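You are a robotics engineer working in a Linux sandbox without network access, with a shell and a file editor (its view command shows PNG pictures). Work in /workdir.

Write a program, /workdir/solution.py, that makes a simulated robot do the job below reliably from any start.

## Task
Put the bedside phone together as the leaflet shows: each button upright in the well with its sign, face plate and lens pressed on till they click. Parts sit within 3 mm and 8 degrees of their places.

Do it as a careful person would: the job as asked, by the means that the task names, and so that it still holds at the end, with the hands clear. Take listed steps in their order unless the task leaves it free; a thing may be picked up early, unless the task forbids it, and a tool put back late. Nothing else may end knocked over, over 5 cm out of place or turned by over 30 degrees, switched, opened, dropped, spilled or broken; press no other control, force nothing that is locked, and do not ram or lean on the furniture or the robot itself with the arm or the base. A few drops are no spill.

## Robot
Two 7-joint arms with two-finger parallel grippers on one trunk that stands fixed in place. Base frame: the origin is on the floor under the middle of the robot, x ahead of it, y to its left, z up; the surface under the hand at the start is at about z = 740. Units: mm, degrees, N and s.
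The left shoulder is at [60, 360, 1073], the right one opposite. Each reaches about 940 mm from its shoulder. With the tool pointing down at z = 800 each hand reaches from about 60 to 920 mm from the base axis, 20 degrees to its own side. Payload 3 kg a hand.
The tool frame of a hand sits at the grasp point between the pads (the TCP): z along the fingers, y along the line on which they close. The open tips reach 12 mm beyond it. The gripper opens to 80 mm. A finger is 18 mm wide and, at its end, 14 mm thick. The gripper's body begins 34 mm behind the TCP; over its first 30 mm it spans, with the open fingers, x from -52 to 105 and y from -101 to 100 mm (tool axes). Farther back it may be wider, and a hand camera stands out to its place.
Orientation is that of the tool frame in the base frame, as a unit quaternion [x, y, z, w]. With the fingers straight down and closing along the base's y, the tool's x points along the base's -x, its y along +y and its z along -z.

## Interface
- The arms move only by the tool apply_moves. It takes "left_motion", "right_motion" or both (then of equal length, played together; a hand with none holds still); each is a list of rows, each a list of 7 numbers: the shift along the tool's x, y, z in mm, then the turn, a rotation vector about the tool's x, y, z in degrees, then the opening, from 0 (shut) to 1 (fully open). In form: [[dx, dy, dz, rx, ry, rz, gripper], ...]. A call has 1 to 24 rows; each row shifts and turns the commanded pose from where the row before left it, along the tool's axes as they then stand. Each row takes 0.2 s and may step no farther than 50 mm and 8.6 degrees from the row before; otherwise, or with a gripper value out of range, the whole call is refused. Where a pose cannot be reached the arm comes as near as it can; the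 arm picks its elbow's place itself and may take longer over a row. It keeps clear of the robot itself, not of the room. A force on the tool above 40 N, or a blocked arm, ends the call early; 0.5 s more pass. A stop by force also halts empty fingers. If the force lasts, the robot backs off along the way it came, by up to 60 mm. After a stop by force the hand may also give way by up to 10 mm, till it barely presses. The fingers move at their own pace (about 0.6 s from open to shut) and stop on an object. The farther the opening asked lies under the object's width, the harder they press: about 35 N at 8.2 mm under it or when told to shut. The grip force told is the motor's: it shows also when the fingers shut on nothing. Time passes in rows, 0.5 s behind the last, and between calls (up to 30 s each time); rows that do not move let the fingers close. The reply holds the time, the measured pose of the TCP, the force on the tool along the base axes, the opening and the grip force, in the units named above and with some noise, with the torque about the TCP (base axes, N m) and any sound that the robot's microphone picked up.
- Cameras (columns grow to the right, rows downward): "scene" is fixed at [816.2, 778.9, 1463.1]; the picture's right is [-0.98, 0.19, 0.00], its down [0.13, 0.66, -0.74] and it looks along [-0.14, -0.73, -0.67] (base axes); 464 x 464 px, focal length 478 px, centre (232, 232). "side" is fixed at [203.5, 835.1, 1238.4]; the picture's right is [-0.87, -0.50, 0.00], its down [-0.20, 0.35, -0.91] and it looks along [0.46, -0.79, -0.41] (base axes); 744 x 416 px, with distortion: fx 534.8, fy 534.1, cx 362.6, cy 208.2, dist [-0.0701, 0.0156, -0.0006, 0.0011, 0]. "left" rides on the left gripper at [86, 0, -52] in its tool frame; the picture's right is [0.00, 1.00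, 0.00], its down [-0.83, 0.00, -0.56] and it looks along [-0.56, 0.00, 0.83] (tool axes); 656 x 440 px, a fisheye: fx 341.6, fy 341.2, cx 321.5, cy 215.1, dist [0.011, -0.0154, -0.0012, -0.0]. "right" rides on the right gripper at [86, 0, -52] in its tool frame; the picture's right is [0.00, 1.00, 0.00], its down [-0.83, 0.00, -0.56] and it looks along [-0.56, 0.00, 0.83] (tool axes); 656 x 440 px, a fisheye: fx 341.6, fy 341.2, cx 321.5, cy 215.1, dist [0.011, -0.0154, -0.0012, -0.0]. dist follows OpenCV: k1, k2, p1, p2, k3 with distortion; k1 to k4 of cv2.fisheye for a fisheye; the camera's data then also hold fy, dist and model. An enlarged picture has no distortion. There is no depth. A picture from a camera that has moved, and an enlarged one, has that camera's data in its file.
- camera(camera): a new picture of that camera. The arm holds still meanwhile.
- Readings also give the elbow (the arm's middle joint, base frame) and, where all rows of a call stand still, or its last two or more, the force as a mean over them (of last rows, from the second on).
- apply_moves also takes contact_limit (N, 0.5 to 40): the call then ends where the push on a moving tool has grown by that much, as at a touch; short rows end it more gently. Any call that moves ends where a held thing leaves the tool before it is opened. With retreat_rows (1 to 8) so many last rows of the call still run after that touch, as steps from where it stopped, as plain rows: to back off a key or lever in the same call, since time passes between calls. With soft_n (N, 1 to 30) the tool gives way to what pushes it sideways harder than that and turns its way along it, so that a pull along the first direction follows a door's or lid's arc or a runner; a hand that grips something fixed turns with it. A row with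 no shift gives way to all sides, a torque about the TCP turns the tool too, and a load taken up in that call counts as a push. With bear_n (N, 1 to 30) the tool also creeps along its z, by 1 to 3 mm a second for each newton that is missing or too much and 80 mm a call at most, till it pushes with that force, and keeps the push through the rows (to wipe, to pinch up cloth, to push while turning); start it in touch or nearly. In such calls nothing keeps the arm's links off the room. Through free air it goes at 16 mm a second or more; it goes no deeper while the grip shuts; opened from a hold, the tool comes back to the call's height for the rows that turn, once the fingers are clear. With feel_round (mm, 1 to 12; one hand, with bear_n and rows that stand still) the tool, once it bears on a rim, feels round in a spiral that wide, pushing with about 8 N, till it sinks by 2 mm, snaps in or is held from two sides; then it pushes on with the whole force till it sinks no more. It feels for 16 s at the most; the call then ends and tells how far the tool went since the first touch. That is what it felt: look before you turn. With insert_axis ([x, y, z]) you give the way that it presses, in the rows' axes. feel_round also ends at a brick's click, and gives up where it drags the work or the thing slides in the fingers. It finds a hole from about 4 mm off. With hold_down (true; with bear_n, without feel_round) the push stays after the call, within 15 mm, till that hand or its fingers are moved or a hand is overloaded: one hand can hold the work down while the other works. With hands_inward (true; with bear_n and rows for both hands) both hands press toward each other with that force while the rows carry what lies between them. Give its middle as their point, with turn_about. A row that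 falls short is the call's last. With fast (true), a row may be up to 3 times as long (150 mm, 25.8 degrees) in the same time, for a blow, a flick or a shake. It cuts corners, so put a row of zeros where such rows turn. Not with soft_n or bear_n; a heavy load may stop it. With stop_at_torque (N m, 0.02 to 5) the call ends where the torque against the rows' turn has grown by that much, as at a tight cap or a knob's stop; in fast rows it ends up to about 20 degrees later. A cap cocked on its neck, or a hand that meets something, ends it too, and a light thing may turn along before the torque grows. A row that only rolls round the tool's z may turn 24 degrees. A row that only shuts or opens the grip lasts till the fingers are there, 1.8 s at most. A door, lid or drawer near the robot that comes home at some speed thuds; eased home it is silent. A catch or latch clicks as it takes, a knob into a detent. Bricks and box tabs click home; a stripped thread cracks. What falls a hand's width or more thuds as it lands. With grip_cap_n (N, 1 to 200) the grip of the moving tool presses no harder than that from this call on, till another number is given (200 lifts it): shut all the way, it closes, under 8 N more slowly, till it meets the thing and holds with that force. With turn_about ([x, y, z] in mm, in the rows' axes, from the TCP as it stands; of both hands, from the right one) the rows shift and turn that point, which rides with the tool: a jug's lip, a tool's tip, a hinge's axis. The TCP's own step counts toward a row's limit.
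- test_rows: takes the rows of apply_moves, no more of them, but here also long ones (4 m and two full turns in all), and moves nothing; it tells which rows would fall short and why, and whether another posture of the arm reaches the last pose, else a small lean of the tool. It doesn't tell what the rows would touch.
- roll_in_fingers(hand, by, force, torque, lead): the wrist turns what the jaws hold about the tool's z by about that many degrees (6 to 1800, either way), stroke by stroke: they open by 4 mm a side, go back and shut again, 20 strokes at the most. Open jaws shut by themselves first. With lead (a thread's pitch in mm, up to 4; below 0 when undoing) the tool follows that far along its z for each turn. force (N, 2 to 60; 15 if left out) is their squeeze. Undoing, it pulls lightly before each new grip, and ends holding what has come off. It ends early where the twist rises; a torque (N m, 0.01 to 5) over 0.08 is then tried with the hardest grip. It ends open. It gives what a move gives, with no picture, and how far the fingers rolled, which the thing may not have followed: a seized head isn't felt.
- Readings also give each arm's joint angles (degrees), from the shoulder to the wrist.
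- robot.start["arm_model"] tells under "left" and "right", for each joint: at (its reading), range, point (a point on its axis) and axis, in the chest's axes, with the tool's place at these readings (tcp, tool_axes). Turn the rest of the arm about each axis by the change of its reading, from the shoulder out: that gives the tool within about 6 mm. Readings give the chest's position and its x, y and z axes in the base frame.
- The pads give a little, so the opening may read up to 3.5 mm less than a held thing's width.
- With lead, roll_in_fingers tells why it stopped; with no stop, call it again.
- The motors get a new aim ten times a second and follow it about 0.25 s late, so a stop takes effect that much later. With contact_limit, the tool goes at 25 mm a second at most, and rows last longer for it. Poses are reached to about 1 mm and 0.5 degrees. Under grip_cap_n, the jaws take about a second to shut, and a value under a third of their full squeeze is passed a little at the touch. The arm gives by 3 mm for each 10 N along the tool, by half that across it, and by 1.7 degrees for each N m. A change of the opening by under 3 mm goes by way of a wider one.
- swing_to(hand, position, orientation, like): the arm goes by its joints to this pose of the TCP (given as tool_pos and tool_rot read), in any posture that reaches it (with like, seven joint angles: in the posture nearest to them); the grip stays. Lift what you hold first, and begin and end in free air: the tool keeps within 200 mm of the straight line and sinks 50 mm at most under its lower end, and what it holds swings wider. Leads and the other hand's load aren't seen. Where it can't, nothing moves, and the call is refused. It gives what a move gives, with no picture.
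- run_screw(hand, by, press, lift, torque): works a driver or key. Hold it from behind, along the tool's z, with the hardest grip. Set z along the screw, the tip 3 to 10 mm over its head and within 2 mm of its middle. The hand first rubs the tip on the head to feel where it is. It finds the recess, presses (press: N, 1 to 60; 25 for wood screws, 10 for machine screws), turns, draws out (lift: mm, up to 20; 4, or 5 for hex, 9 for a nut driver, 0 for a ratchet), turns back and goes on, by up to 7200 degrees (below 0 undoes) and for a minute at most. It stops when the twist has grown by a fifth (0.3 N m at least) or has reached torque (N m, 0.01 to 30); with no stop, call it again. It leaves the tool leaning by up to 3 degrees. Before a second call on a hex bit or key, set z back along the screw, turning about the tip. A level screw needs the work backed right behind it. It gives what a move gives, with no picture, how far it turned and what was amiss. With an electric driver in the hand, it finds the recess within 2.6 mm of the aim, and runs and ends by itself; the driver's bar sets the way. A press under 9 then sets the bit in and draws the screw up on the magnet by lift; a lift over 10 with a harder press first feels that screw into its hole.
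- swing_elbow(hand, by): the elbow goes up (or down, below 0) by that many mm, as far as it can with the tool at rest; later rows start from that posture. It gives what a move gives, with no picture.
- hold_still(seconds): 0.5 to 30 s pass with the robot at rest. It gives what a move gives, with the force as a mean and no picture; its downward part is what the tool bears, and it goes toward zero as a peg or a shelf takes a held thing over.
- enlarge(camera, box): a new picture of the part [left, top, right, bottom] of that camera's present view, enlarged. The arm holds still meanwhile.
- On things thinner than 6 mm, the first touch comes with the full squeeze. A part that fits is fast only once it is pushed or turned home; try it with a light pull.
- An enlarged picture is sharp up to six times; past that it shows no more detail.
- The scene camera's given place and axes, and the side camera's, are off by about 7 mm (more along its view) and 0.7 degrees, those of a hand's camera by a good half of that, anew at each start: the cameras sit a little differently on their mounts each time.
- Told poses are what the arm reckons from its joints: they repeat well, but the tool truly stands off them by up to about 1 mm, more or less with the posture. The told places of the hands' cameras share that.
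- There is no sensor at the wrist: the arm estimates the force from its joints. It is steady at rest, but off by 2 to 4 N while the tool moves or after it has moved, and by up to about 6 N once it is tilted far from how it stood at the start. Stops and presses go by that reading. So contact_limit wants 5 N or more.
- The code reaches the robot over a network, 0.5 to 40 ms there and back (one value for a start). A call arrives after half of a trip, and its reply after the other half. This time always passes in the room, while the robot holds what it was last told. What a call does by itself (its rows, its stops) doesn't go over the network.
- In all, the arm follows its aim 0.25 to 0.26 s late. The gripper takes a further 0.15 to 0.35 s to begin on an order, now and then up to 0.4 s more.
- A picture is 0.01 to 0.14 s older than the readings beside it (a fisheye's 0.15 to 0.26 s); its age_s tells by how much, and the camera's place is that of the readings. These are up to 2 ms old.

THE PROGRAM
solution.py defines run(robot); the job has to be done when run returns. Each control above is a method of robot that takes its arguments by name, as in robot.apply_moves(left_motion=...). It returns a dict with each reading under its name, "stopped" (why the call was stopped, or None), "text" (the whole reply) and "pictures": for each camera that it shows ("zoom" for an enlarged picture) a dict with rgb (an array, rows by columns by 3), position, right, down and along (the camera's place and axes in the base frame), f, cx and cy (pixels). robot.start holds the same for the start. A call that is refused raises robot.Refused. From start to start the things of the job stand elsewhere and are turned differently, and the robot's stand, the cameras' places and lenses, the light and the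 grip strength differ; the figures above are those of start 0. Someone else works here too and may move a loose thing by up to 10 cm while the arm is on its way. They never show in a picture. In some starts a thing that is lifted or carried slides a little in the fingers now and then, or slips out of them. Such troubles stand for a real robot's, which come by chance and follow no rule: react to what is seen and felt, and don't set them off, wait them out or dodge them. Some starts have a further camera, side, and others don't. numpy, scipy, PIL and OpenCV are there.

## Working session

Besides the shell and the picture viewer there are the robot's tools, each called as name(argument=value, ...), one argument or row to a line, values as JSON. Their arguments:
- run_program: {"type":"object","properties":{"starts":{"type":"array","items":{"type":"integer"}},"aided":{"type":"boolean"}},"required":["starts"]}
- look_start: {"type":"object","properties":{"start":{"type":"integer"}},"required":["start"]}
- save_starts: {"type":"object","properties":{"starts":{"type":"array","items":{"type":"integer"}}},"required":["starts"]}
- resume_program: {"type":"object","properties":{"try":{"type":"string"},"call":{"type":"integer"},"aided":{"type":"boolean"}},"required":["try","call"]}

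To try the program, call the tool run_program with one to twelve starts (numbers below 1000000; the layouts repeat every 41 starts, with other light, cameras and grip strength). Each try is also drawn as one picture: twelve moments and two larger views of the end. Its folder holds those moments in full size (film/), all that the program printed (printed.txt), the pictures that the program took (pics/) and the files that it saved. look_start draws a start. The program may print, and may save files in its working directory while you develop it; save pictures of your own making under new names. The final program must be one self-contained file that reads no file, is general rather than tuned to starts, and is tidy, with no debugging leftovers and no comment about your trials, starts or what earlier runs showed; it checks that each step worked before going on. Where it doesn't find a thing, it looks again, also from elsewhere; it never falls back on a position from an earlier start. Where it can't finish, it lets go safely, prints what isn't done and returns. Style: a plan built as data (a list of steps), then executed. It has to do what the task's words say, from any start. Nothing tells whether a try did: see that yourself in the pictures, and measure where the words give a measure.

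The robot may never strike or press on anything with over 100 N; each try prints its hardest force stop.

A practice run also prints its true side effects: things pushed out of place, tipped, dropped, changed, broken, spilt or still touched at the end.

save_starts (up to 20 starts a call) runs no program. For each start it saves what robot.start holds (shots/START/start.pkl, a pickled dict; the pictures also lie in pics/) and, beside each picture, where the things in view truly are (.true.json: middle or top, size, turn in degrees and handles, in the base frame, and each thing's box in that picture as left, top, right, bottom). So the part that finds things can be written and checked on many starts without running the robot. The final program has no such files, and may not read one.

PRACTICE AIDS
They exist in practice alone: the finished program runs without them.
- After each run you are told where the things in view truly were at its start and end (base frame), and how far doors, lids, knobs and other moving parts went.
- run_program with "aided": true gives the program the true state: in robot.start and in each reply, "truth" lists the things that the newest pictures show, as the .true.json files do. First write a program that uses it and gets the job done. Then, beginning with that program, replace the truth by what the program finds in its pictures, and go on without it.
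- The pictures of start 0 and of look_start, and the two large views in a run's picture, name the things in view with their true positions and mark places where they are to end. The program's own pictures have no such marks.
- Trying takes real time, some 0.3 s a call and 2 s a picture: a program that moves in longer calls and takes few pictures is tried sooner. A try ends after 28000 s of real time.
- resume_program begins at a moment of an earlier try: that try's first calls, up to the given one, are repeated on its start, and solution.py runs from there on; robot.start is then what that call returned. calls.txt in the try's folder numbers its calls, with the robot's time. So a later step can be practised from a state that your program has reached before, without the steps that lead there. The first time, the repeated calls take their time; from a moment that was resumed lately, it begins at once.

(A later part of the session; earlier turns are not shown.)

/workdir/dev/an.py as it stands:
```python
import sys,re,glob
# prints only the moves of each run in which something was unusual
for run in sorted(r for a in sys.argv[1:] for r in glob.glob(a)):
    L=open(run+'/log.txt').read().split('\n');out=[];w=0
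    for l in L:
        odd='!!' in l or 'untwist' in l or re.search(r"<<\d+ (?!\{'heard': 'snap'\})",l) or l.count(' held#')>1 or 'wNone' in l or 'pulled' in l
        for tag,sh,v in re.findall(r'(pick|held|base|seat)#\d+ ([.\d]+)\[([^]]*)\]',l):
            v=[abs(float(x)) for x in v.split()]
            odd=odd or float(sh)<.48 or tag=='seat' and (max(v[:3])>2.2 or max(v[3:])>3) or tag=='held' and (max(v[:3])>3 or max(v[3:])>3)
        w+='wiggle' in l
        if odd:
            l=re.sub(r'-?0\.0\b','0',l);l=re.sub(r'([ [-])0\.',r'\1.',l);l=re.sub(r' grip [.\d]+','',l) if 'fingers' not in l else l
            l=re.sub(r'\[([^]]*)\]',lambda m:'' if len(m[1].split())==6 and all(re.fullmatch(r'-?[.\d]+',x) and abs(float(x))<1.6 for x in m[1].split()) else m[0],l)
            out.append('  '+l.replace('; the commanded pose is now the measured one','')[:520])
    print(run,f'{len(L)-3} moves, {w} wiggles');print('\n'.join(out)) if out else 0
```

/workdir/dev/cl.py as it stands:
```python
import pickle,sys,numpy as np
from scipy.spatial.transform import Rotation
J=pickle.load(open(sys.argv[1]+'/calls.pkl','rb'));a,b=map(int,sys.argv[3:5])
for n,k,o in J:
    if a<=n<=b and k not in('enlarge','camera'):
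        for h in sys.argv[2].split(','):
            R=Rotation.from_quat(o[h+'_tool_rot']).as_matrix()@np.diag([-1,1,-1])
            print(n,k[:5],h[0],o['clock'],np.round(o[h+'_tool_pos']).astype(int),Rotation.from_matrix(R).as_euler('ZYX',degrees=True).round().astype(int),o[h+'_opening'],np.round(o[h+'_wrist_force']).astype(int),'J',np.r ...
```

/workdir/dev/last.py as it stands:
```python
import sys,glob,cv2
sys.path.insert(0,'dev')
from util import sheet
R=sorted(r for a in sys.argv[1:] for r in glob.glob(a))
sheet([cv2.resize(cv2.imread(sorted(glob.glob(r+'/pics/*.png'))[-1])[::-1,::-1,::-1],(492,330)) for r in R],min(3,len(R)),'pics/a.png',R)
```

run_program(
  starts=[135,136,137,138,139,140,141,142,143,144,145,150],
)

```text
start 135: the program ran to its end; ended at 649 s after 373 calls; force stops 0; side effects: none; picture: runs/040_start135/film.png
truly, at the start (base frame, mm): one button middle [508.0, -4.0, 751.0], turned -90.0 degrees; two button middle [695.0, -193.0, 751.0], turned 18.0 degrees; three button middle [534.0, -202.0, 751.0], turned -166.0 degrees; four button middle [453.0, -281.0, 751.0], turned 53.0 degrees; five button middle [730.0, -432.0, 751.0], turned -180.0 degrees; six button middle [612.0, -330.0, 751.0], turned 50.0 degrees; seven button middle [605.0, -279.0, 751.0], turned 104.0 degrees; eight button middle [751.0, -263.0, 751.0], turned -79.0 degrees; nine button middle [750.0, -339.0, 751.0], turned -34.0 degrees; star button middle [652.0, -225.0, 751.0], turned 19.0 degrees; zero button middle [485.0, 37.0, 751.0], turned 62.0 degrees; hash button middle [525.0, -160.0, 751.0], turned -114.0 degrees; red service button middle [543.0, -481.0, 751.0], turned 90.0 degrees; green service button middle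 [517.0, -61.0, 751.0], turned -124.0 degrees; blue service button middle [580.0, -424.0, 751.0], turned -11.0 degrees; hook plunger middle [590.0, -199.0, 752.0], turned -19.0 degrees
truly, at the end (base frame, mm): one button middle [673.0, -38.0, 771.0], turned -89.0 degrees; two button middle [673.0, -66.0, 771.0], turned -90.0 degrees; three button middle [673.0, -94.0, 771.0], turned -90.0 degrees; four button middle [649.0, -38.0, 771.0], turned -89.0 degrees; five button middle [649.0, -66.0, 771.0], turned -90.0 degrees; six button middle [649.0, -94.0, 771.0], turned -90.0 degrees; seven button middle [624.0, -38.0, 771.0], turned -90.0 degrees; eight button middle [625.0, -66.0, 771.0], turned -91.0 degrees; nine button middle [624.0, -94.0, 771.0], turned -90.0 degrees; star button middle [601.0, -38.0, 771.0], turned -90.0 degrees; zero button middle [600.0, -66.0, 771.0], turned -90.0 degrees; hash button middle [600.0, -94.0, 771.0], turned -90.0 degrees; red service button middle [732.0, -38.0, 771.0], turned -90.0 degrees; green service button middle [733.0, -66.0, 771.0], turned 91.0 degrees; blue service button middle [733.0, -95.0, 771.0], turned -90.0 degrees; hook plunger middle [700.0, 34.0, 770.0], turned -89.0 degrees
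put button green in its well: it isn't where it was

start 136: the program ran to its end; ended at 713 s after 386 calls; force stops 0; side effects: none; picture: runs/040_start136/film.png
truly, at the start (base frame, mm): one button middle [737.0, -171.0, 751.0], turned 64.0 degrees; two button middle [692.0, -403.0, 751.0], turned -73.0 degrees; three button middle [708.0, -274.0, 751.0], turned 56.0 degrees; four button middle [590.0, -149.0, 751.0], turned 27.0 degrees; five button middle [639.0, -397.0, 751.0], turned 119.0 degrees; six button middle [619.0, -350.0, 751.0], turned 91.0 degrees; seven button middle [643.0, -214.0, 751.0], turned 44.0 degrees; eight button middle [803.0, -179.0, 751.0], turned -174.0 degrees; nine button middle [683.0, -340.0, 751.0], turned 164.0 degrees; star button middle [653.0, -160.0, 751.0], turned -1.0 degrees; zero button middle [512.0, -415.0, 751.0], turned 173.0 degrees; hash button middle [484.0, -89.0, 751.0], turned 6.0 degrees; red service button middle [566.0, -242.0, 751.0], turned -45.0 degrees; green service button middle [756.0, -361.0, 751.0], turned 18.0 degrees; blue service button middle [573.0, -324.0, 751.0], turned 157.0 degrees; hook plunger middle [556.0, -34.0, 752.0], turned -134.0 degrees
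truly, at the end (base frame, mm): one button middle [723.0, -38.0, 771.0], turned -90.0 degrees; two button middle [723.0, -66.0, 771.0], turned -90.0 degrees; three button middle [723.0, -93.0, 771.0], turned -90.0 degrees; four button middle [699.0, -38.0, 771.0], turned -90.0 degrees; five button middle [699.0, -65.0, 771.0], turned -90.0 degrees; six button middle [700.0, -94.0, 771.0], turned -90.0 degrees; seven button middle [675.0, -37.0, 771.0], turned -90.0 degrees; eight button middle [676.0, -66.0, 771.0], turned -90.0 degrees; nine button middle [675.0, -93.0, 771.0], turned -90.0 degrees; star button middle [651.0, -37.0, 771.0], turned -90.0 degrees; zero button middle [652.0, -66.0, 771.0], turned -90.0 degrees; hash button middle [651.0, -93.0, 771.0], turned -90.0 degrees; red service button middle [783.0, -38.0, 771.0], turned 90.0 degrees; green service button middle [783.0, -65.0, 771.0], turned 90.0 degrees; blue service button middle [783.0, -94.0, 771.0], turned -90.0 degrees; hook plunger middle [750.0, 35.0, 770.0], turned 0.0 degrees
lay the face plate on: stopped in row 9 (left hand): the held thing left the tool; the commanded pose is now the measured one

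start 137: the program ran to its end; ended at 650 s after 370 calls; force stops 0; side effects: none; picture: runs/040_start137/film.png
truly, at the start (base frame, mm): one button middle [464.0, -9.0, 751.0], turned -127.0 degrees; two button middle [554.0, -279.0, 751.0], turned -146.0 degrees; three button middle [510.0, -98.0, 751.0], turned 47.0 degrees; four button middle [607.0, -368.0, 751.0], turned -160.0 degrees; five button middle [447.0, 232.0, 751.0], turned 23.0 degrees; six button middle [519.0, 297.0, 751.0], turned 120.0 degrees; seven button middle [465.0, -279.0, 751.0], turned 91.0 degrees; eight button middle [512.0, 59.0, 751.0], turned -101.0 degrees; nine button middle [592.0, -86.0, 751.0], turned 29.0 degrees; star button middle [470.0, -182.0, 751.0], turned 63.0 degrees; zero button middle [639.0, -148.0, 751.0], turned -19.0 degrees; hash button middle [600.0, -247.0, 751.0], turned -154.0 degrees; red service button middle [540.0, -199.0, 751.0], turned -18.0 degrees; green service button middle [717.0, -212.0, 751.0], turned 19.0 degrees; blue service button middle [447.0, -329.0, 751.0], turned -62.0 degrees; hook plunger middle [671.0, -80.0, 752.0], turned 15.0 degrees
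truly, at the end (base frame, mm): one button middle [672.0, 63.0, 771.0], turned -90.0 degrees; two button middle [673.0, 35.0, 771.0], turned -90.0 degrees; three button middle [673.0, 7.0, 771.0], turned -90.0 degrees; four button middle [649.0, 62.0, 771.0], turned -90.0 degrees; five button middle [649.0, 34.0, 771.0], turned -92.0 degrees; six button middle [649.0, 6.0, 771.0], turned -90.0 degrees; seven button middle [625.0, 62.0, 771.0], turned -90.0 degrees; eight button middle [625.0, 34.0, 771.0], turned -90.0 degrees; nine button middle [625.0, 7.0, 771.0], turned -90.0 degrees; star button middle [601.0, 62.0, 771.0], turned -90.0 degrees; zero button middle [601.0, 35.0, 771.0], turned -90.0 degrees; hash button middle [601.0, 6.0, 771.0], turned -90.0 degrees; red service button middle [733.0, 63.0, 771.0], turned 91.0 degrees; green service button middle [733.0, 35.0, 771.0], turned -90.0 degrees; blue service button middle [733.0, 6.0, 771.0], turned -90.0 degrees; hook plunger middle [700.0, 134.0, 770.0], turned 0.0 degrees
put button 6 in its well: it isn't where it was

start 138: the program ran to its end; ended at 937 s after 507 calls; force stops 0; side effects: none; picture: runs/040_start138/film.png
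truly, at the start (base frame, mm): one button middle [811.0, -109.0, 751.0], turned 106.0 degrees; two button middle [598.0, 267.0, 751.0], turned 43.0 degrees; three button middle [672.0, 31.0, 751.0], turned -161.0 degrees; four button middle [669.0, -180.0, 751.0], turned 171.0 degrees; five button middle [700.0, -272.0, 751.0], turned 88.0 degrees; six button middle [802.0, -325.0, 751.0], turned -97.0 degrees; seven button middle [664.0, -45.0, 751.0], turned -42.0 degrees; eight button middle [926.0, -204.0, 751.0], turned -24.0 degrees; nine button middle [663.0, 90.0, 751.0], turned 139.0 degrees; star button middle [629.0, -3.0, 751.0], turned 84.0 degrees; zero button middle [802.0, -193.0, 751.0], turned -74.0 degrees; hash button middle [612.0, -195.0, 751.0], turned -51.0 degrees; red service button middle [597.0, 138.0, 751.0], turned -166.0 degrees; green service button middle [769.0, -67.0, 751.0], turned 152.0 degrees; blue service button middle [825.0, -266.0, 751.0], turned 42.0 degrees; hook plunger middle [730.0, -112.0, 752.0], turned 43.0 degrees
truly, at the end (base frame, mm): one button middle [801.0, 112.0, 771.0], turned -91.0 degrees; two button middle [801.0, 83.0, 771.0], turned -91.0 degrees; three button middle [801.0, 56.0, 771.0], turned -90.0 degrees; four button middle [777.0, 112.0, 771.0], turned -90.0 degrees; five button middle [777.0, 84.0, 771.0], turned -90.0 degrees; six button middle [777.0, 56.0, 771.0], turned -90.0 degrees; seven button middle [753.0, 112.0, 771.0], turned -91.0 degrees; eight button middle [753.0, 84.0, 771.0], turned -91.0 degrees; nine button middle [753.0, 56.0, 771.0], turned -90.0 degrees; star button middle [729.0, 112.0, 771.0], turned -90.0 degrees; zero button middle [729.0, 84.0, 771.0], turned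 -91.0 degrees; hash button middle [729.0, 56.0, 771.0], turned 90.0 degrees; red service button middle [861.0, 111.0, 771.0], turned 89.0 degrees; green service button middle [861.0, 84.0, 771.0], turned 89.0 degrees; blue service button middle [861.0, 55.0, 771.0], turned 90.0 degrees; hook plunger middle [829.0, 184.0, 770.0], turned 90.0 degrees

start 139: the program ran to its end; ended at 680 s after 397 calls; force stops 0; side effects: none; picture: runs/040_start139/film.png
truly, at the start (base frame, mm): one button middle [695.0, -126.0, 751.0], turned -87.0 degrees; two button middle [569.0, -199.0, 751.0], turned 162.0 degrees; three button middle [658.0, -143.0, 751.0], turned -78.0 degrees; four button middle [540.0, -137.0, 751.0], turned -142.0 degrees; five button middle [688.0, -206.0, 751.0], turned 38.0 degrees; six button middle [513.0, 2.0, 751.0], turned -40.0 degrees; seven button middle [559.0, -299.0, 751.0], turned -35.0 degrees; eight button middle [603.0, -348.0, 751.0], turned -70.0 degrees; nine button middle [498.0, -268.0, 751.0], turned -100.0 degrees; star button middle [515.0, -393.0, 751.0], turned -126.0 degrees; zero button middle [488.0, -311.0, 751.0], turned 43.0 degrees; hash button middle [750.0, -184.0, 751.0], turned -111.0 degrees; red service button middle [472.0, -200.0, 751.0], turned 148.0 degrees; green service button middle [858.0, -335.0, 751.0], turned -143.0 degrees; blue service button middle [736.0, -116.0, 751.0], turned 43.0 degrees; hook plunger middle [485.0, 62.0, 752.0], turned -12.0 degrees
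truly, at the end (base frame, mm): one button middle [674.0, 12.0, 771.0], turned -90.0 degrees; two button middle [673.0, -16.0, 771.0], turned -89.0 degrees; three button middle [673.0, -44.0, 771.0], turned -90.0 degrees; four button middle [650.0, 12.0, 771.0], turned -90.0 degrees; five button middle [649.0, -16.0, 771.0], turned -90.0 degrees; six button middle [650.0, -44.0, 771.0], turned -90.0 degrees; seven button middle [625.0, 12.0, 771.0], turned -90.0 degrees; eight button middle [626.0, -16.0, 771.0], turned -90.0 degrees; nine button middle [626.0, -44.0, 771.0], turned -90.0 degrees; star button middle [602.0, 12.0, 771.0], turned -90.0 degrees; zero button middle [601.0, -16.0, 771.0], turned -90.0 degrees; hash button middle [601.0, -44.0, 771.0], turned -90.0 degrees; red service button middle [733.0, 12.0, 771.0], turned 90.0 degrees; green service button middle [733.0, -16.0, 771.0], turned -90.0 degrees; blue service button middle [733.0, -44.0, 771.0], turned 90.0 degrees; hook plunger middle [700.0, 85.0, 770.0], turned 0.0 degrees
put button blue in its well: the fingers didn't get it

start 140: the program ran to its end; ended at 628 s after 370 calls; force stops 0; side effects: none; picture: runs/040_start140/film.png
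truly, at the start (base frame, mm): one button middle [502.0, 4.0, 751.0], turned 162.0 degrees; two button middle [628.0, -133.0, 751.0], turned -17.0 degrees; three button middle [505.0, -145.0, 751.0], turned -103.0 degrees; four button middle [647.0, -446.0, 751.0], turned -67.0 degrees; five button middle [550.0, -218.0, 751.0], turned -9.0 degrees; six button middle [690.0, -140.0, 751.0], turned -30.0 degrees; seven button middle [763.0, -296.0, 751.0], turned 98.0 degrees; eight button middle [685.0, -191.0, 751.0], turned -104.0 degrees; nine button middle [582.0, -161.0, 751.0], turned -152.0 degrees; star button middle [570.0, -7.0, 751.0], turned 178.0 degrees; zero button middle [829.0, -125.0, 751.0], turned -131.0 degrees; hash button middle [805.0, -246.0, 751.0], turned 134.0 degrees; red service button middle [819.0, -328.0, 751.0], turned 144.0 degrees; green service button middle [755.0, -176.0, 751.0], turned -138.0 degrees; blue service button middle [590.0, -346.0, 751.0], turned 142.0 degrees; hook plunger middle [649.0, -221.0, 752.0], turned 14.0 degrees
truly, at the end (base frame, mm): one button middle [723.0, 12.0, 771.0], turned -90.0 degrees; two button middle [722.0, -16.0, 771.0], turned -90.0 degrees; three button middle [723.0, -43.0, 771.0], turned -90.0 degrees; four button middle [699.0, 13.0, 771.0], turned -90.0 degrees; five button middle [699.0, -16.0, 771.0], turned -90.0 degrees; six button middle [699.0, -44.0, 771.0], turned -90.0 degrees; seven button middle [675.0, 12.0, 771.0], turned -91.0 degrees; eight button middle [675.0, -16.0, 771.0], turned -90.0 degrees; nine button middle [675.0, -44.0, 771.0], turned -89.0 degrees; star button middle [651.0, 12.0, 771.0], turned 90.0 degrees; zero button middle [651.0, -15.0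, 771.0], turned -90.0 degrees; hash button middle [650.0, -43.0, 771.0], turned -90.0 degrees; red service button middle [783.0, 12.0, 771.0], turned 90.0 degrees; green service button middle [782.0, -16.0, 771.0], turned -90.0 degrees; blue service button middle [783.0, -43.0, 771.0], turned -90.0 degrees; hook plunger middle [749.0, 85.0, 770.0], turned 180.0 degrees

start 141: the program ran to its end; ended at 687 s after 386 calls; force stops 0; side effects: none; picture: runs/040_start141/film.png
truly, at the start (base frame, mm): one button middle [610.0, -67.0, 751.0], turned 39.0 degrees; two button middle [781.0, -102.0, 751.0], turned 37.0 degrees; three button middle [818.0, -230.0, 751.0], turned -30.0 degrees; four button middle [559.0, 74.0, 751.0], turned -29.0 degrees; five button middle [677.0, -135.0, 751.0], turned -78.0 degrees; six button middle [560.0, 131.0, 751.0], turned 96.0 degrees; seven button middle [622.0, 9.0, 751.0], turned 144.0 degrees; eight button middle [671.0, -80.0, 751.0], turned 65.0 degrees; nine button middle [679.0, -241.0, 751.0], turned 26.0 degrees; star button middle [612.0, 67.0, 751.0], turned -30.0 degrees; zero button middle [546.0, -12.0, 751.0], turned 139.0 degrees; hash button middle [610.0, -254.0, 751.0], turned 48.0 degrees; red service button middle [704.0, -351.0, 751.0], turned 85.0 degrees; green service button middle [565.0, 187.0, 751.0], turned -100.0 degrees; blue service button middle [731.0, -213.0, 751.0], turned 36.0 degrees; hook plunger middle [636.0, 151.0, 752.0], turned 158.0 degrees
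truly, at the end (base frame, mm): one button middle [773.0, 62.0, 771.0], turned -90.0 degrees; two button middle [773.0, 34.0, 771.0], turned -90.0 degrees; three button middle [773.0, 6.0, 771.0], turned -90.0 degrees; four button middle [749.0, 62.0, 771.0], turned -90.0 degrees; five button middle [749.0, 34.0, 771.0], turned -90.0 degrees; six button middle [749.0, 6.0, 771.0], turned -90.0 degrees; seven button middle [725.0, 63.0, 771.0], turned -89.0 degrees; eight button middle [725.0, 34.0, 771.0], turned -90.0 degrees; nine button middle [725.0, 7.0, 771.0], turned -90.0 degrees; star button middle [701.0, 62.0, 771.0], turned -90.0 degrees; zero button middle [701.0, 35.0, 771.0], turned -90.0 degrees; hash button middle [701.0, 6.0, 771.0], turned -90.0 degrees; red service button middle [833.0, 62.0, 771.0], turned -90.0 degrees; green service button middle [833.0, 35.0, 771.0], turned 90.0 degrees; blue service button middle [833.0, 6.0, 771.0], turned -90.0 degrees; hook plunger middle [800.0, 134.0, 770.0], turned -180.0 degrees

start 142: the program ran to its end; ended at 615 s after 366 calls; force stops 0; side effects: none; picture: runs/040_start142/film.png
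truly, at the start (base frame, mm): one button middle [781.0, -133.0, 751.0], turned 40.0 degrees; two button middle [599.0, -352.0, 751.0], turned 180.0 degrees; three button middle [536.0, -2.0, 751.0], turned 170.0 degrees; four button middle [588.0, -160.0, 751.0], turned -132.0 degrees; five button middle [644.0, -413.0, 751.0], turned 116.0 degrees; six button middle [556.0, -102.0, 751.0], turned 30.0 degrees; seven button middle [652.0, -204.0, 751.0], turned -67.0 degrees; eight button middle [866.0, -217.0, 751.0], turned -148.0 degrees; nine button middle [800.0, -205.0, 751.0], turned -157.0 degrees; star button middle [690.0, -118.0, 751.0], turned -177.0 degrees; zero button middle [579.0, -217.0, 751.0], turned -31.0 degrees; hash button middle [728.0, -172.0, 751.0], turned -97.0 degrees; red service button middle [761.0, -292.0, 751.0], turned 120.0 degrees; green service button middle [626.0, 262.0, 751.0], turned 93.0 degrees; blue service button middle [554.0, -54.0, 751.0], turned 42.0 degrees; hook plunger middle [629.0, 199.0, 752.0], turned -175.0 degrees
truly, at the end (base frame, mm): one button middle [723.0, 12.0, 771.0], turned -89.0 degrees; two button middle [723.0, -16.0, 771.0], turned -90.0 degrees; three button middle [723.0, -44.0, 771.0], turned -90.0 degrees; four button middle [699.0, 12.0, 771.0], turned -90.0 degrees; five button middle [698.0, -15.0, 771.0], turned -90.0 degrees; six button middle [699.0, -44.0, 771.0], turned -90.0 degrees; seven button middle [675.0, 12.0, 771.0], turned -90.0 degrees; eight button middle [674.0, -16.0, 771.0], turned -90.0 degrees; nine button middle [674.0, -43.0, 771.0], turned -91.0 degrees; star button middle [650.0, 13.0, 771.0], turned -91.0 degrees; zero button middle [651.0, -16.0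, 771.0], turned -90.0 degrees; hash button middle [651.0, -44.0, 771.0], turned -90.0 degrees; red service button middle [783.0, 12.0, 771.0], turned 90.0 degrees; green service button middle [782.0, -16.0, 771.0], turned -91.0 degrees; blue service button middle [782.0, -44.0, 771.0], turned -90.0 degrees; hook plunger middle [750.0, 85.0, 770.0], turned 179.0 degrees

start 143: the program ran to its end; ended at 952 s after 457 calls; force stops 1, the hardest at 40 N; side effects: none; picture: runs/040_start143/film.png
truly, at the start (base frame, mm): one button middle [290.0, -156.0, 751.0], turned 135.0 degrees; two button middle [390.0, -187.0, 751.0], turned 148.0 degrees; three button middle [387.0, -279.0, 751.0], turned -152.0 degrees; four button middle [312.0, 78.0, 751.0], turned -111.0 degrees; five button middle [650.0, -261.0, 751.0], turned 12.0 degrees; six button middle [464.0, -314.0, 751.0], turned -104.0 degrees; seven button middle [503.0, -119.0, 751.0], turned 123.0 degrees; eight button middle [477.0, -194.0, 751.0], turned 75.0 degrees; nine button middle [262.0, 61.0, 751.0], turned -17.0 degrees; star button middle [248.0, -114.0, 751.0], turned 176.0 degrees; zero button middle [517.0, -261.0, 751.0], turned -138.0 degrees; hash button middle [288.0, -243.0, 751.0], turned 29.0 degrees; red service button middle [430.0, -135.0, 751.0], turned -89.0 degrees; green service button middle [341.0, -309.0, 751.0], turned 147.0 degrees; blue service button middle [561.0, -345.0, 751.0], turned -125.0 degrees; hook plunger middle [303.0, 149.0, 752.0], turned -114.0 degrees
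truly, at the end (base frame, mm): one button middle [473.0, 12.0, 771.0], turned -90.0 degrees; two button middle [473.0, -16.0, 771.0], turned -90.0 degrees; three button middle [474.0, -44.0, 771.0], turned -90.0 degrees; four button middle [450.0, 12.0, 771.0], turned -90.0 degrees; five button middle [450.0, -16.0, 771.0], turned -90.0 degrees; six button middle [449.0, -44.0, 771.0], turned -90.0 degrees; seven button middle [426.0, 12.0, 771.0], turned -90.0 degrees; eight button middle [425.0, -16.0, 771.0], turned -90.0 degrees; nine button middle [426.0, -44.0, 771.0], turned -90.0 degrees; star button middle [402.0, 12.0, 771.0], turned 90.0 degrees; zero button middle [401.0, -16.0, 771.0], turned -91.0 degrees; hash button middle [401.0, -44.0, 771.0], turned 91.0 degrees; red service button middle [533.0, 12.0, 771.0], turned -90.0 degrees; green service button middle [534.0, -16.0, 771.0], turned -90.0 degrees; blue service button middle [534.0, -44.0, 771.0], turned -90.0 degrees; hook plunger middle [501.0, 84.0, 770.0], turned -90.0 degrees
lay the handset in its cradle: the fingers didn't get it
lay the handset in its cradle: the fingers didn't get it
lay the handset in its cradle: the left hand didn't get where it was sent

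start 144: the program ran to its end; ended at 646 s after 381 calls; force stops 0; side effects: none; picture: runs/040_start144/film.png
truly, at the start (base frame, mm): one button middle [716.0, -213.0, 751.0], turned 44.0 degrees; two button middle [513.0, 65.0, 751.0], turned 45.0 degrees; three button middle [569.0, -40.0, 751.0], turned 164.0 degrees; four button middle [746.0, -395.0, 751.0], turned -67.0 degrees; five button middle [687.0, -265.0, 751.0], turned -119.0 degrees; six button middle [546.0, 16.0, 751.0], turned -81.0 degrees; seven button middle [687.0, -122.0, 751.0], turned -132.0 degrees; eight button middle [522.0, -342.0, 751.0], turned 137.0 degrees; nine button middle [596.0, -193.0, 751.0], turned -122.0 degrees; star button middle [546.0, -193.0, 751.0], turned 113.0 degrees; zero button middle [798.0, -270.0, 751.0], turned -153.0 degrees; hash button middle [641.0, -187.0, 751.0], turned 121.0 degrees; red service button middle [553.0, -133.0, 751.0], turned 64.0 degrees; green service button middle [587.0, -395.0, 751.0], turned -7.0 degrees; blue service button middle [899.0, -246.0, 751.0], turned 179.0 degrees; hook plunger middle [587.0, 99.0, 752.0], turned -5.0 degrees
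truly, at the end (base frame, mm): one button middle [723.0, 12.0, 771.0], turned -89.0 degrees; two button middle [723.0, -15.0, 771.0], turned -90.0 degrees; three button middle [723.0, -43.0, 771.0], turned -90.0 degrees; four button middle [699.0, 13.0, 771.0], turned -90.0 degrees; five button middle [699.0, -16.0, 771.0], turned -90.0 degrees; six button middle [699.0, -44.0, 771.0], turned -90.0 degrees; seven button middle [675.0, 12.0, 771.0], turned -90.0 degrees; eight button middle [675.0, -16.0, 771.0], turned -90.0 degrees; nine button middle [675.0, -44.0, 771.0], turned -90.0 degrees; star button middle [651.0, 13.0, 771.0], turned -90.0 degrees; zero button middle [651.0, -15.0, 771.0], turned -90.0 degrees; hash button middle [652.0, -43.0, 771.0], turned -90.0 degrees; red service button middle [783.0, 12.0, 771.0], turned -90.0 degrees; green service button middle [783.0, -16.0, 771.0], turned -90.0 degrees; blue service button middle [783.0, -44.0, 771.0], turned -90.0 degrees; hook plunger middle [750.0, 84.0, 770.0], turned 0.0 degrees
put button 3 in its well: it isn't where it was

start 145: the program ran to its end; ended at 639 s after 372 calls; force stops 0; side effects: none; picture: runs/040_start145/film.png
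truly, at the start (base frame, mm): one button middle [528.0, -261.0, 751.0], turned 13.0 degrees; two button middle [668.0, -130.0, 751.0], turned -49.0 degrees; three button middle [776.0, -191.0, 751.0], turned 138.0 degrees; four button middle [711.0, -68.0, 751.0], turned -114.0 degrees; five button middle [488.0, -38.0, 751.0], turned -162.0 degrees; six button middle [451.0, 21.0, 751.0], turned -94.0 degrees; seven button middle [559.0, -349.0, 751.0], turned 93.0 degrees; eight button middle [689.0, -344.0, 751.0], turned -20.0 degrees; nine button middle [831.0, -313.0, 751.0], turned 63.0 degrees; star button middle [529.0, -222.0, 751.0], turned 20.0 degrees; zero button middle [582.0, -218.0, 751.0], turned 127.0 degrees; hash button middle [483.0, -127.0, 751.0], turned 68.0 degrees; red service button middle [757.0, -97.0, 751.0], turned -12.0 degrees; green service button middle [482.0, 272.0, 751.0], turned 11.0 degrees; blue service button middle [538.0, -5.0, 751.0], turned 93.0 degrees; hook plunger middle [796.0, 193.0, 752.0], turned -104.0 degrees
truly, at the end (base frame, mm): one button middle [673.0, 62.0, 771.0], turned -90.0 degrees; two button middle [673.0, 34.0, 771.0], turned -90.0 degrees; three button middle [673.0, 6.0, 771.0], turned -89.0 degrees; four button middle [649.0, 63.0, 771.0], turned -89.0 degrees; five button middle [649.0, 34.0, 771.0], turned -89.0 degrees; six button middle [649.0, 6.0, 771.0], turned -90.0 degrees; seven button middle [625.0, 63.0, 771.0], turned -90.0 degrees; eight button middle [626.0, 34.0, 771.0], turned -90.0 degrees; nine button middle [625.0, 6.0, 771.0], turned -90.0 degrees; star button middle [602.0, 62.0, 771.0], turned -90.0 degrees; zero button middle [602.0, 34.0, 771.0], turned -90.0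 degrees; hash button middle [601.0, 6.0, 771.0], turned 90.0 degrees; red service button middle [734.0, 62.0, 771.0], turned -90.0 degrees; green service button middle [733.0, 35.0, 771.0], turned 90.0 degrees; blue service button middle [734.0, 6.0, 771.0], turned 90.0 degrees; hook plunger middle [700.0, 134.0, 770.0], turned -89.0 degrees
put button 3 in its well: it isn't where it was

start 150: the program ran to its end; ended at 844 s after 451 calls; force stops 0; side effects: none; picture: runs/040_start150/film.png
truly, at the start (base frame, mm): one button middle [779.0, -315.0, 751.0], turned -100.0 degrees; two button middle [676.0, 88.0, 751.0], turned -9.0 degrees; three button middle [693.0, -228.0, 751.0], turned 102.0 degrees; four button middle [871.0, -300.0, 751.0], turned -167.0 degrees; five button middle [777.0, -58.0, 751.0], turned 174.0 degrees; six button middle [887.0, -202.0, 751.0], turned 147.0 degrees; seven button middle [625.0, -134.0, 751.0], turned 26.0 degrees; eight button middle [651.0, -271.0, 751.0], turned 95.0 degrees; nine button middle [713.0, 220.0, 751.0], turned 172.0 degrees; star button middle [630.0, -30.0, 751.0], turned 37.0 degrees; zero button middle [815.0, -139.0, 751.0], turned 13.0 degrees; hash button middle [715.0, -166.0, 751.0], turned -3.0 degrees; red service button middle [626.0, 156.0, 751.0], turned -137.0 degrees; green service button middle [823.0, -185.0, 751.0], turned 97.0 degrees; blue service button middle [678.0, -94.0, 751.0], turned 76.0 degrees; hook plunger middle [779.0, -96.0, 752.0], turned -90.0 degrees
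truly, at the end (base frame, mm): one button middle [791.0, 63.0, 771.0], turned -90.0 degrees; two button middle [791.0, 35.0, 771.0], turned -91.0 degrees; three button middle [790.0, 7.0, 771.0], turned -90.0 degrees; four button middle [767.0, 63.0, 771.0], turned -91.0 degrees; five button middle [767.0, 35.0, 771.0], turned -90.0 degrees; six button middle [767.0, 7.0, 771.0], turned -89.0 degrees; seven button middle [743.0, 63.0, 771.0], turned -90.0 degrees; eight button middle [743.0, 35.0, 771.0], turned -90.0 degrees; nine button middle [743.0, 7.0, 771.0], turned -90.0 degrees; star button middle [719.0, 63.0, 771.0], turned -90.0 degrees; zero button middle [719.0, 35.0, 771.0], turned -91.0 degrees; hash button middle [719.0, 7.0, 771.0], turned -90.0 degrees; red service button middle [851.0, 63.0, 771.0], turned 90.0 degrees; green service button middle [851.0, 35.0, 771.0], turned -90.0 degrees; blue service button middle [851.0, 6.0, 771.0], turned 90.0 degrees; hook plunger middle [818.0, 135.0, 770.0], turned -90.0 degrees
```

```bash
cd /workdir && python dev/an.py 'runs/040_*' | cut -c1-420 | head -80; python dev/last.py 'runs/040*'
```

```text
runs/040_start135 21 moves, 0 wiggles
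  green @87 r [90 0] w15 pick#8 .36[3.4 7.6 0 0 0 .5] !! it isn't where it was rebase .78 n:green.80
runs/040_start136 21 moves, 0 wiggles
  face plate @284 l [-90 -10] w16 pick#75 .71 <<291 stopped in row 9 (left hand): the held thing left the tool>> !! stopped in row 9 (left hand): the held thing left the tool rebase .51 follow [.9 -2.0 0] fallen#76 .74[15 196 6] lean 0 fallen#77 .68[15 196 8] lean 0
  lens @321 r [180 20] w37.8 pick#82 .91 held#83 .85 base#84 .45 <<331 {'heard': 'snap'}>> down 0 [-.8 -.2 -.1] seat#85 .90
runs/040_start137 21 moves, 2 wiggles
  6 @149 l [0 -10] w19 pick#28 .31[-3.1 4.3 0 0 0 -1.7] !! it isn't where it was rebase .63 n:6.67
runs/040_start138 28 moves, 2 wiggles
  3 @70 r [-180 0] w19 STAGE[-195 -225] pick#0 .90 held#1 .87 down 0 [0 -.2 .7] seat#2 .78 pulled [-24.2 .9 .1] follow [-24.1 .6 -.2] rebase .80 follow [.9 -1.5 -.3]
  lens @431 l [180 38] w37.8 pick#100 .94[-2.2 .5 -.6 0 0 -.3] held#101 .93 base#102 .46[-1.7 1.8 -.3 0 0 0] follow [-1.7 1.7 0] <<441 {'heard': 'snap'}>> down 0 [-.5 -.2 -.2] seat#103 .94
  sounder @444 l [0 0] w36 pick#104 .89[1.6 -1.0 0 0 0 -.4] held#105 .90 base#106 .45[1.9 -2.0 -.1 0 .3 .1] follow [2.0 -2.0 .1] down 0 [.3 0 .5] seat#107 .90
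runs/040_start139 22 moves, 3 wiggles
  blue @80 r [0 0] w19 pick#4 .85 grip .00 !! the fingers didn't get it rebase .76 n:blue.64
  face plate @314 l [-90 0] w16 pick#79 .72[-1.4 -2.1 -1.7 0 0 -.2] held#80 .56 base#81 .81 down 6 [.2 -.6 5.9] seat#82 .56[.5 -.4 2.3 .1 .2 .1] <<330 {'heard': 'snap'}>> press [-.1 .1 .8]
  lens @332 l [180 10] w37.8 pick#83 .92[.2 1.1 -1.7 0 0 -.5] held#84 .82[-.5 0 1.4 -.2 -1.6 -.1] base#85 .42 <<342 {'heard': 'snap'}>> down 0 [-.1 .4 1.0] seat#86 .88
runs/040_start140 20 moves, 1 wiggles
  lens @304 r [180 20] w37.8 pick#79 .90 held#80 .87 base#81 .45 <<314 {'heard': 'snap'}>> down 0 [.3 -.2 1.1] seat#82 .89
runs/040_start141 21 moves, 1 wiggles
  handset @365 l [180 -10] w38 pick#96 .70 held#97 .68[.4 .9 -4.8 -.2 -.1 .1] base#98 .58 down 0 [.1 .1 .3] seat#99 .68 seat#100 .70 seat#101 .85 seat#102 .47
runs/040_start142 20 moves, 2 wiggles
  0 @244 r [0 10] w19 pick#56 .85[1.5 -1.8 0 0 0 .2] held#57 .78 base#58 .58 down 7.00 [0 .1 6.8] seat#59 .86 seat#60 .73[.5 -2.3 .4 .2 .2 -.3] seat#61 .79[-.6 -2.3 .4 .1 .1 -.5] seat#62 .81[.3 -2.3 .3 .2 .1 -1.2] seat#63 .91 seat#64 .87 seat#65 .89[1.4 -1.6 .2 .1 -.1 -.5] seat#66 .90[1.3 -1.6 .1 .1 -.1 -.5] seat#67 .93 seat#68 .88 seat#69 .92[.7 -1.6 0 0 -.2 -.4] seat#70 .91 seat#71 .92 seat#72 .93 seat#73 .94 seat#
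runs/040_start143 24 moves, 1 wiggles
  handset @359 l [-90 46] w38 STAGE[-195 -15] pick#93 .69 <<363 {'left hand out of reach, approached as far as the arm can': "row 7 (row 7: the arm would meet the robot's body; short by 4.0 mm and 0 degrees)"}>> <<364 stopped in row 1 (left hand): the held thing left the tool>> grip .00 !! the fingers didn't get it rebase .61 fallen#94 .66[-228 301 17] lean 1 fallen#95 .55[-228 301 21] lean 0
  handset @376 l [-90 46] w38 STAGE[-195 -15] pick#96 .70 <<380 {'left hand out of reach, approached as far as the arm can': "row 6 (row 6: the arm would meet the robot's body; short by 4.0 mm and 0 degrees)"}>> <<381 stopped in row 1 (left hand): the force on the tool passed its limit at 40 N (the readings are from after the stop); the commanded>> grip .00 <<383 stopped in row 3 (left hand): the arm was blocked (arm
  handset @393 l [-90 46] w38 STAGE[-195 -15] pick#99 .69 <<397 {'left hand out of reach, approached as far as the arm can': "row 7 (row 7: the arm would meet the robot's body; short by 3.0 mm and 0 degrees)"}>> <<399 {'left hand out of reach, approached as far as the arm can': 'row 4 (row 4: joint 4 at its end (1 is at the shoulder); short by 9.0 mm and 0 degrees)'}>> <<400 {'left hand out of reach, approached as fa
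  handset @415 l [-172 -18] wNone STAGE[-90 -195] pick#102 .64 down 0 [.7 -.1 -.1] fallen#103 .55[-90 -195 20] lean 0 fallen#104 .58[-90 -195 19] lean 1
runs/040_start144 21 moves, 1 wiggles
  3 @121 r [180 0] w19 pick#16 .31[8.9 -1.5 0 0 0 -1.2] !! it isn't where it was rebase .70 n:3.69
  lens @318 l [180 30] w37.8 pick#80 .79 held#81 .85 base#82 .46 down 0 [-.3 0 .9] <<329 {'heard': 'snap'}>> seat#83 .84
  handset @359 l [180 10] w38 pick#94 .71 held#95 .74[-.6 -1.2 -6.7 .2 0 .2] base#96 .56 down 0 [.2 -.1 .6] seat#97 .63 seat#98 .69 seat#99 .85 seat#100 .49
runs/040_start145 21 moves, 0 wiggles
  3 @115 r [180 0] w19 pick#16 .33[1.7 10.7 0 0 0 3.4] !! it isn't where it was rebase .70 n:3.70
  handset @351 l [180 0] w38 pick#94 .75 held#95 .69 base#96 .46 down 0 [.5 -.5 .3] seat#97 .67[2.1 -.8 .4 0 -.3 .1] seat#98 .70 seat#99 .85 seat#100 .58[1.9 -1.0 -.2 -.4 .3 .1]
runs/040_start150 25 moves, 1 wiggles
  lens @78 r [-0 0] w37.8 STAGE[-195 -270] pick#3 .90 held#4 .84[-.7 .2 -.1 -.1 2.0 .1] down 0 [.2 0 .2] seat#5 .81 pulled [-33.6 1.0 -.4] follow [-33.7 .7 -.2] rebase .81
  face plate @357 l [2 -25] wNone STAGE[52 208] pick#87 .79[3.2 -1.7 -1.9 0 0 -.1] pulled [-60 -1.5 .4] fallen#88 .80[-1 205 6] lean 0 fallen#89 .73[-1 205 8] lean 0
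  lens @389 l [180 38] w37.8 pick#94 .83[1.1 .4 -1.9 0 0 -1.0] held#95 .91 base#96 .47 <<398 {'heard': 'snap'}>> down 0 [-.4 .2 .4] seat#97 .93
```

```bash
cd /workdir && grep -n '^handset' runs/040_start143/log.txt | cut -c1-1500
```

```text
21:handset @359 l [-90 46] w38 STAGE[-195 -15] pick#93 0.69[0.2 -0.4 0.0 0.0 0.0 -0.1] <<363 {'left hand out of reach, approached as far as the arm can': "row 7 (row 7: the arm would meet the robot's body; short by 4.0 mm and 0.0 degrees)"}>> <<364 stopped in row 1 (left hand): the held thing left the tool; the commanded pose is now the measured one>> grip 0.00 !! the fingers didn't get it rebase 0.61 fallen#94 0.66[-228 301 17] lean 1 fallen#95 0.55[-228 301 21] lean 0
22:handset @376 l [-90 46] w38 STAGE[-195 -15] pick#96 0.70[0.6 -0.8 -1.4 -0.1 -0.5 -0.0] <<380 {'left hand out of reach, approached as far as the arm can': "row 6 (row 6: the arm would meet the robot's body; short by 4.0 mm and 0.0 degrees)"}>> <<381 stopped in row 1 (left hand): the force on the tool passed its limit at 40 N (the readings are from after the stop); the commanded>> grip 0.00 <<383 stopped in row 3 (left hand): the arm was blocked (arm near the robot's body); the commanded pose is now the measured one>> !! the fingers didn't get it rebase 0.61 fallen#97 0.68[-226 302 17] lean 1 fallen#98 0.61[-226 302 21] lean 0
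23:handset @393 l [-90 46] w38 STAGE[-195 -15] pick#99 0.69[0.4 -0.6 -0.8 -0.0 -0.4 -0.0] <<397 {'left hand out of reach, approached as far as the arm can': "row 7 (row 7: the arm would meet the robot's body; short by 3.0 mm and 0.0 degrees)"}>> grip 37.40 <<399 {'left hand out of reach, approached as far as the arm can': 'row 4 (row 4: joint 4 at its end (1 is at the shoulder); short by 9.0 mm and 0.0 degrees)'}>> <<400 {'left hand out of reach, approached as far as the arm can': "row 3 (row 3: the arm would meet the robot's body; short by 9.0 mm and 0.0 degrees)"}>> <<402 {'left hand out of reach, approached as far as the arm can': "row 2 (row 2: the arm would meet the robot's body; short by 3.0 mm and 0.0 degrees)"}>> !! the left hand didn't get where it was sent reset False rebase 0.60 fallen#100 0.70[-221 301 19] lean 0 fallen#101 0.65[-221 301 20] lean 0
24:handset @415 l [-172 -18] wNone STAGE[-90 -195] pick#102 0.64[-0.9 -0.5 -0.4 -0.1 -0.5 0.1] grip 38.90 down 0 [0.7 -0.1 -0.1] fallen#103 0.55[-90 -195 20] lean 0 fallen#104 0.58[-90 -195 19] lean 1
25:handset @436 r [0 -10] w38 pick#105 0.77[-1.1 -0.6 0.6 -0.5 0.2 -0.1] grip 37.80 held#106 0.70[-0.6 -0.2 0.6 -0.2 0.3 0.3] base#107 0.61[0.3 0.2 0.5 -0.1 0.1 -0.1] down 0 [-0.4 0.6 0.1] seat#108 0.69[-1.6 0.7 0.1 -0.2 0.2 0.1] seat#109 0.67[0.2 0.4 0.6 -0.2 -0.1 0.1] seat#110 0.90[0.1 0.6 0.6 -0.0 -0.1 -0.1] seat#111 0.60[-0.6 0.0 0.1 -0.0 0.3 0.2]
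```

View /workdir/runs/040_start143/film.png

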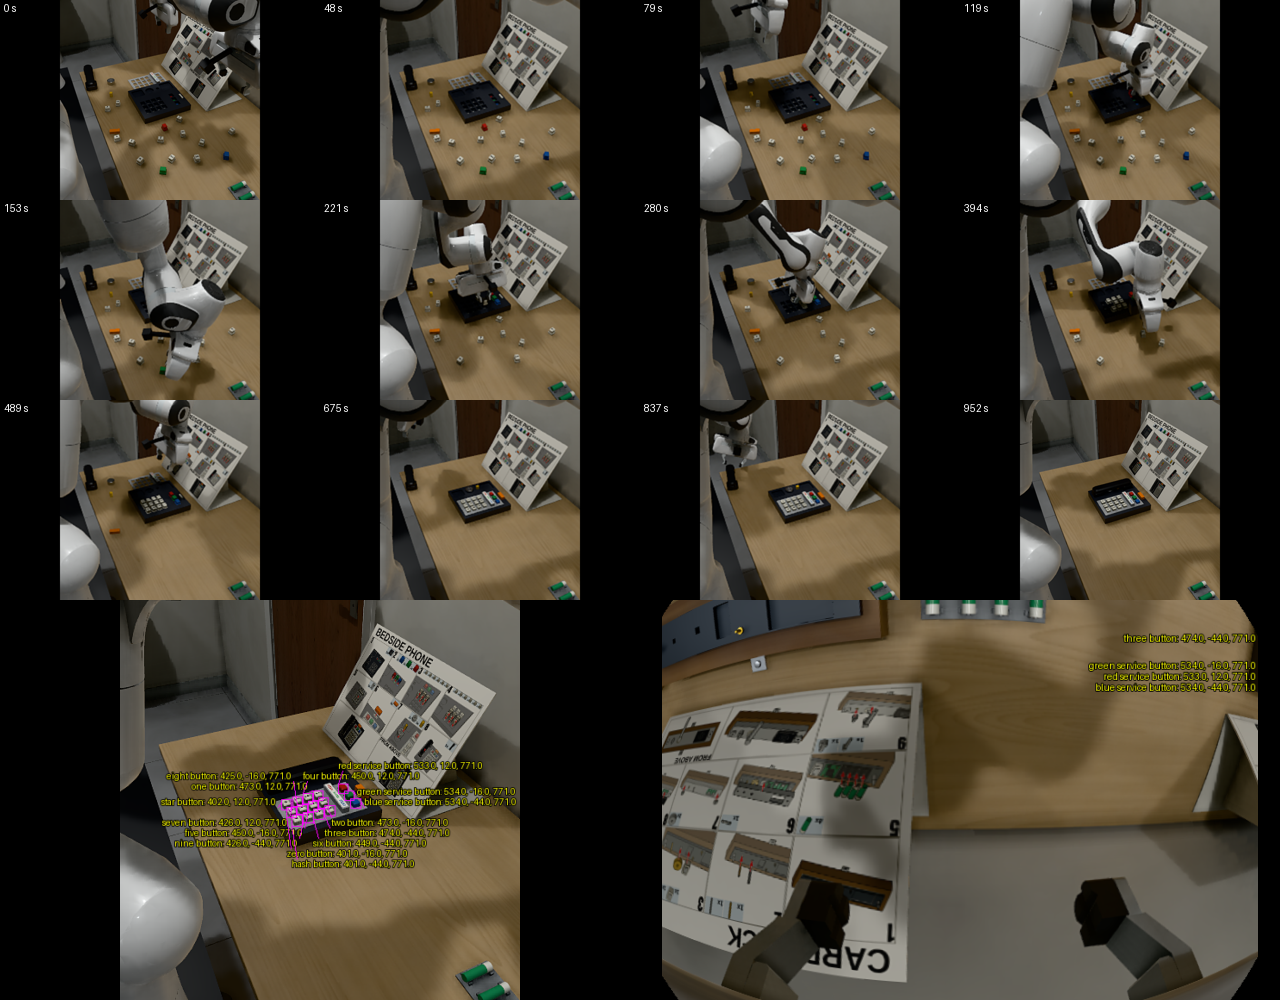

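```bash
cd /workdir && for d in runs/*_start20 runs/*_start102; do echo $d; grep -h '^handset' $d/log.txt 2>/dev/null | cut -c1-230 | head -3; done; python dev/cl.py 040_start143 left 360 366;  python dev/cl.py 040_start143 left 377 384; python dev/cl.py 040_start143 left 416 424
```

```text
runs/028_start20
handset @493 l [-150 53] wNone STAGE[-165 -195] pick#101 0.71[1.3 0.4 0.0 0.0 0.0 -0.2] grip 38.90 down 0 [0.9 -0.9 1.9] <<504 {'left hand out of reach, approached as far as the arm can': 'row 6 (row 6: the arm would meet the othe
runs/032_start20
handset @347 l [-103 28] wNone STAGE[-165 -195] pick#93 0.64[0.4 -0.0 0.0 0.0 0.0 -0.1] grip 38.50 down 0 [-0.4 -0.3 0.3] large 0.50 0.63 0.62 0.50
handset @362 l [0 10] w38 pick#94 0.76[-0.0 0.8 -0.7 0.0 0.0 -0.2] grip 37.60 held#95 0.71[-0.0 -0.1 -6.1 0.1 -0.2 0.1] base#96 0.58[0.5 -0.6 0.2 0.1 0.1 -0.0] down 0 [0.3 0.1 0.5] seat#97 0.67[-0.1 0.0 0.1 0.5 0.1 0.2] seat#98 0.
runs/038_start20
handset @90 l [-94 9] wNone STAGE[-165 195] pick#8 0.66[0.9 -0.2 0.0 0.0 0.0 0.0] grip 38.50 <<96 stopped in row 9 (left hand): the held thing left the tool; the commanded pose is now the measured one>> !! stopped in row 9 (left h
handset @103 l [-125 -23] wNone STAGE[-165 195] pick#9 0.68[-0.3 0.1 0.0 0.0 0.0 0.1] grip 38.70 down 0 [-0.3 -0.1 0.2] large 0.48 0.62 0.67 0.49
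handset @116 r [0 0] w38 reset False pick#10 0.57[0.2 -0.5 1.2 0.0 0.0 0.1] grip 37.60 !! TEST DROP rebase 0.69 large 0.35 0.44 0.34 0.38 large 0.38 0.40 0.35 0.34 fallen#11 0.25[-91 128 45] lean 11 large 0.29 0.31 0.29 0.31 large
runs/039_start20
handset @208 l [45 46] w38 STAGE[-165 195] pick#16 0.71[1.2 -0.8 0.0 0.0 0.0 -0.0] <<212 {'left hand out of reach, approached as far as the arm can': "row 6 (row 6: the arm would meet the robot's body; short by 4.0 mm and 0.0 degr
handset @225 l [45 46] w38 STAGE[-165 195] pick#19 0.73[0.9 -0.6 -0.1 0.1 -0.2 0.0] grip 37.30 held#20 0.72[1.0 -0.5 0.3 0.0 0.0 -0.0] down 0 [0.6 0.7 0.4] seat#21 0.73[2.0 -0.2 0.0 0.0 0.0 -0.2]
handset @238 r [0 -10] w38 pick#22 0.78[-1.2 1.1 0.9 0.0 0.0 0.5] grip 37.60 !! TEST DROP rebase 0.70 seat#23 0.20[-1.9 0.2 -0.9 0.2 0.6 0.1] fallen#24 0.54[-82 135 19] lean 0 fallen#25 0.59[-82 134 20] lean 0
runs/036_start102
handset @366 l [-103 28] wNone STAGE[-165 -195] pick#94 0.67[0.2 0.9 0.0 0.0 0.0 0.0] grip 39.00 down 0 [0.5 0.1 0.1] large 0.46 0.61 0.60 0.48
handset @381 l [0 10] w38 pick#95 0.74[1.9 -0.0 -0.7 0.0 0.0 -0.5] grip 37.80 DROP [-42.5 239.0 74.4] !! TEST DROP rebase 0.63 large 0.71 0.53 0.77 0.57
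handset @399 l [0 10] w38 pick#96 0.73[0.5 0.7 0.0 0.0 0.0 -0.0] grip 37.80 DROP [-67.7 238.7 74.2] !! TEST DROP rebase 0.63 large 0.55 0.65 0.64 0.54Traceback (most recent call last):
  File "/workdir/dev/cl.py", line 3, in <module>
    J=pickle.load(open(sys.argv[1]+'/calls.pkl','rb'));a,b=map(int,sys.argv[3:5])
                  ~~~~^^^^^^^^^^^^^^^^^^^^^^^^^^^^^^^
FileNotFoundError: [Errno 2] No such file or directory: '040_start143/calls.pkl'
Traceback (most recent call last):
  File "/workdir/dev/cl.py", line 3, in <module>
    J=pickle.load(open(sys.argv[1]+'/calls.pkl','rb'));a,b=map(int,sys.argv[3:5])
                  ~~~~^^^^^^^^^^^^^^^^^^^^^^^^^^^^^^^
FileNotFoundError: [Errno 2] No such file or directory: '040_start143/calls.pkl'
Traceback (most recent call last):
  File "/workdir/dev/cl.py", line 3, in <module>
    J=pickle.load(open(sys.argv[1]+'/calls.pkl','rb'));a,b=map(int,sys.argv[3:5])
                  ~~~~^^^^^^^^^^^^^^^^^^^^^^^^^^^^^^^
FileNotFoundError: [Errno 2] No such file or directory: '040_start143/calls.pkl'
```

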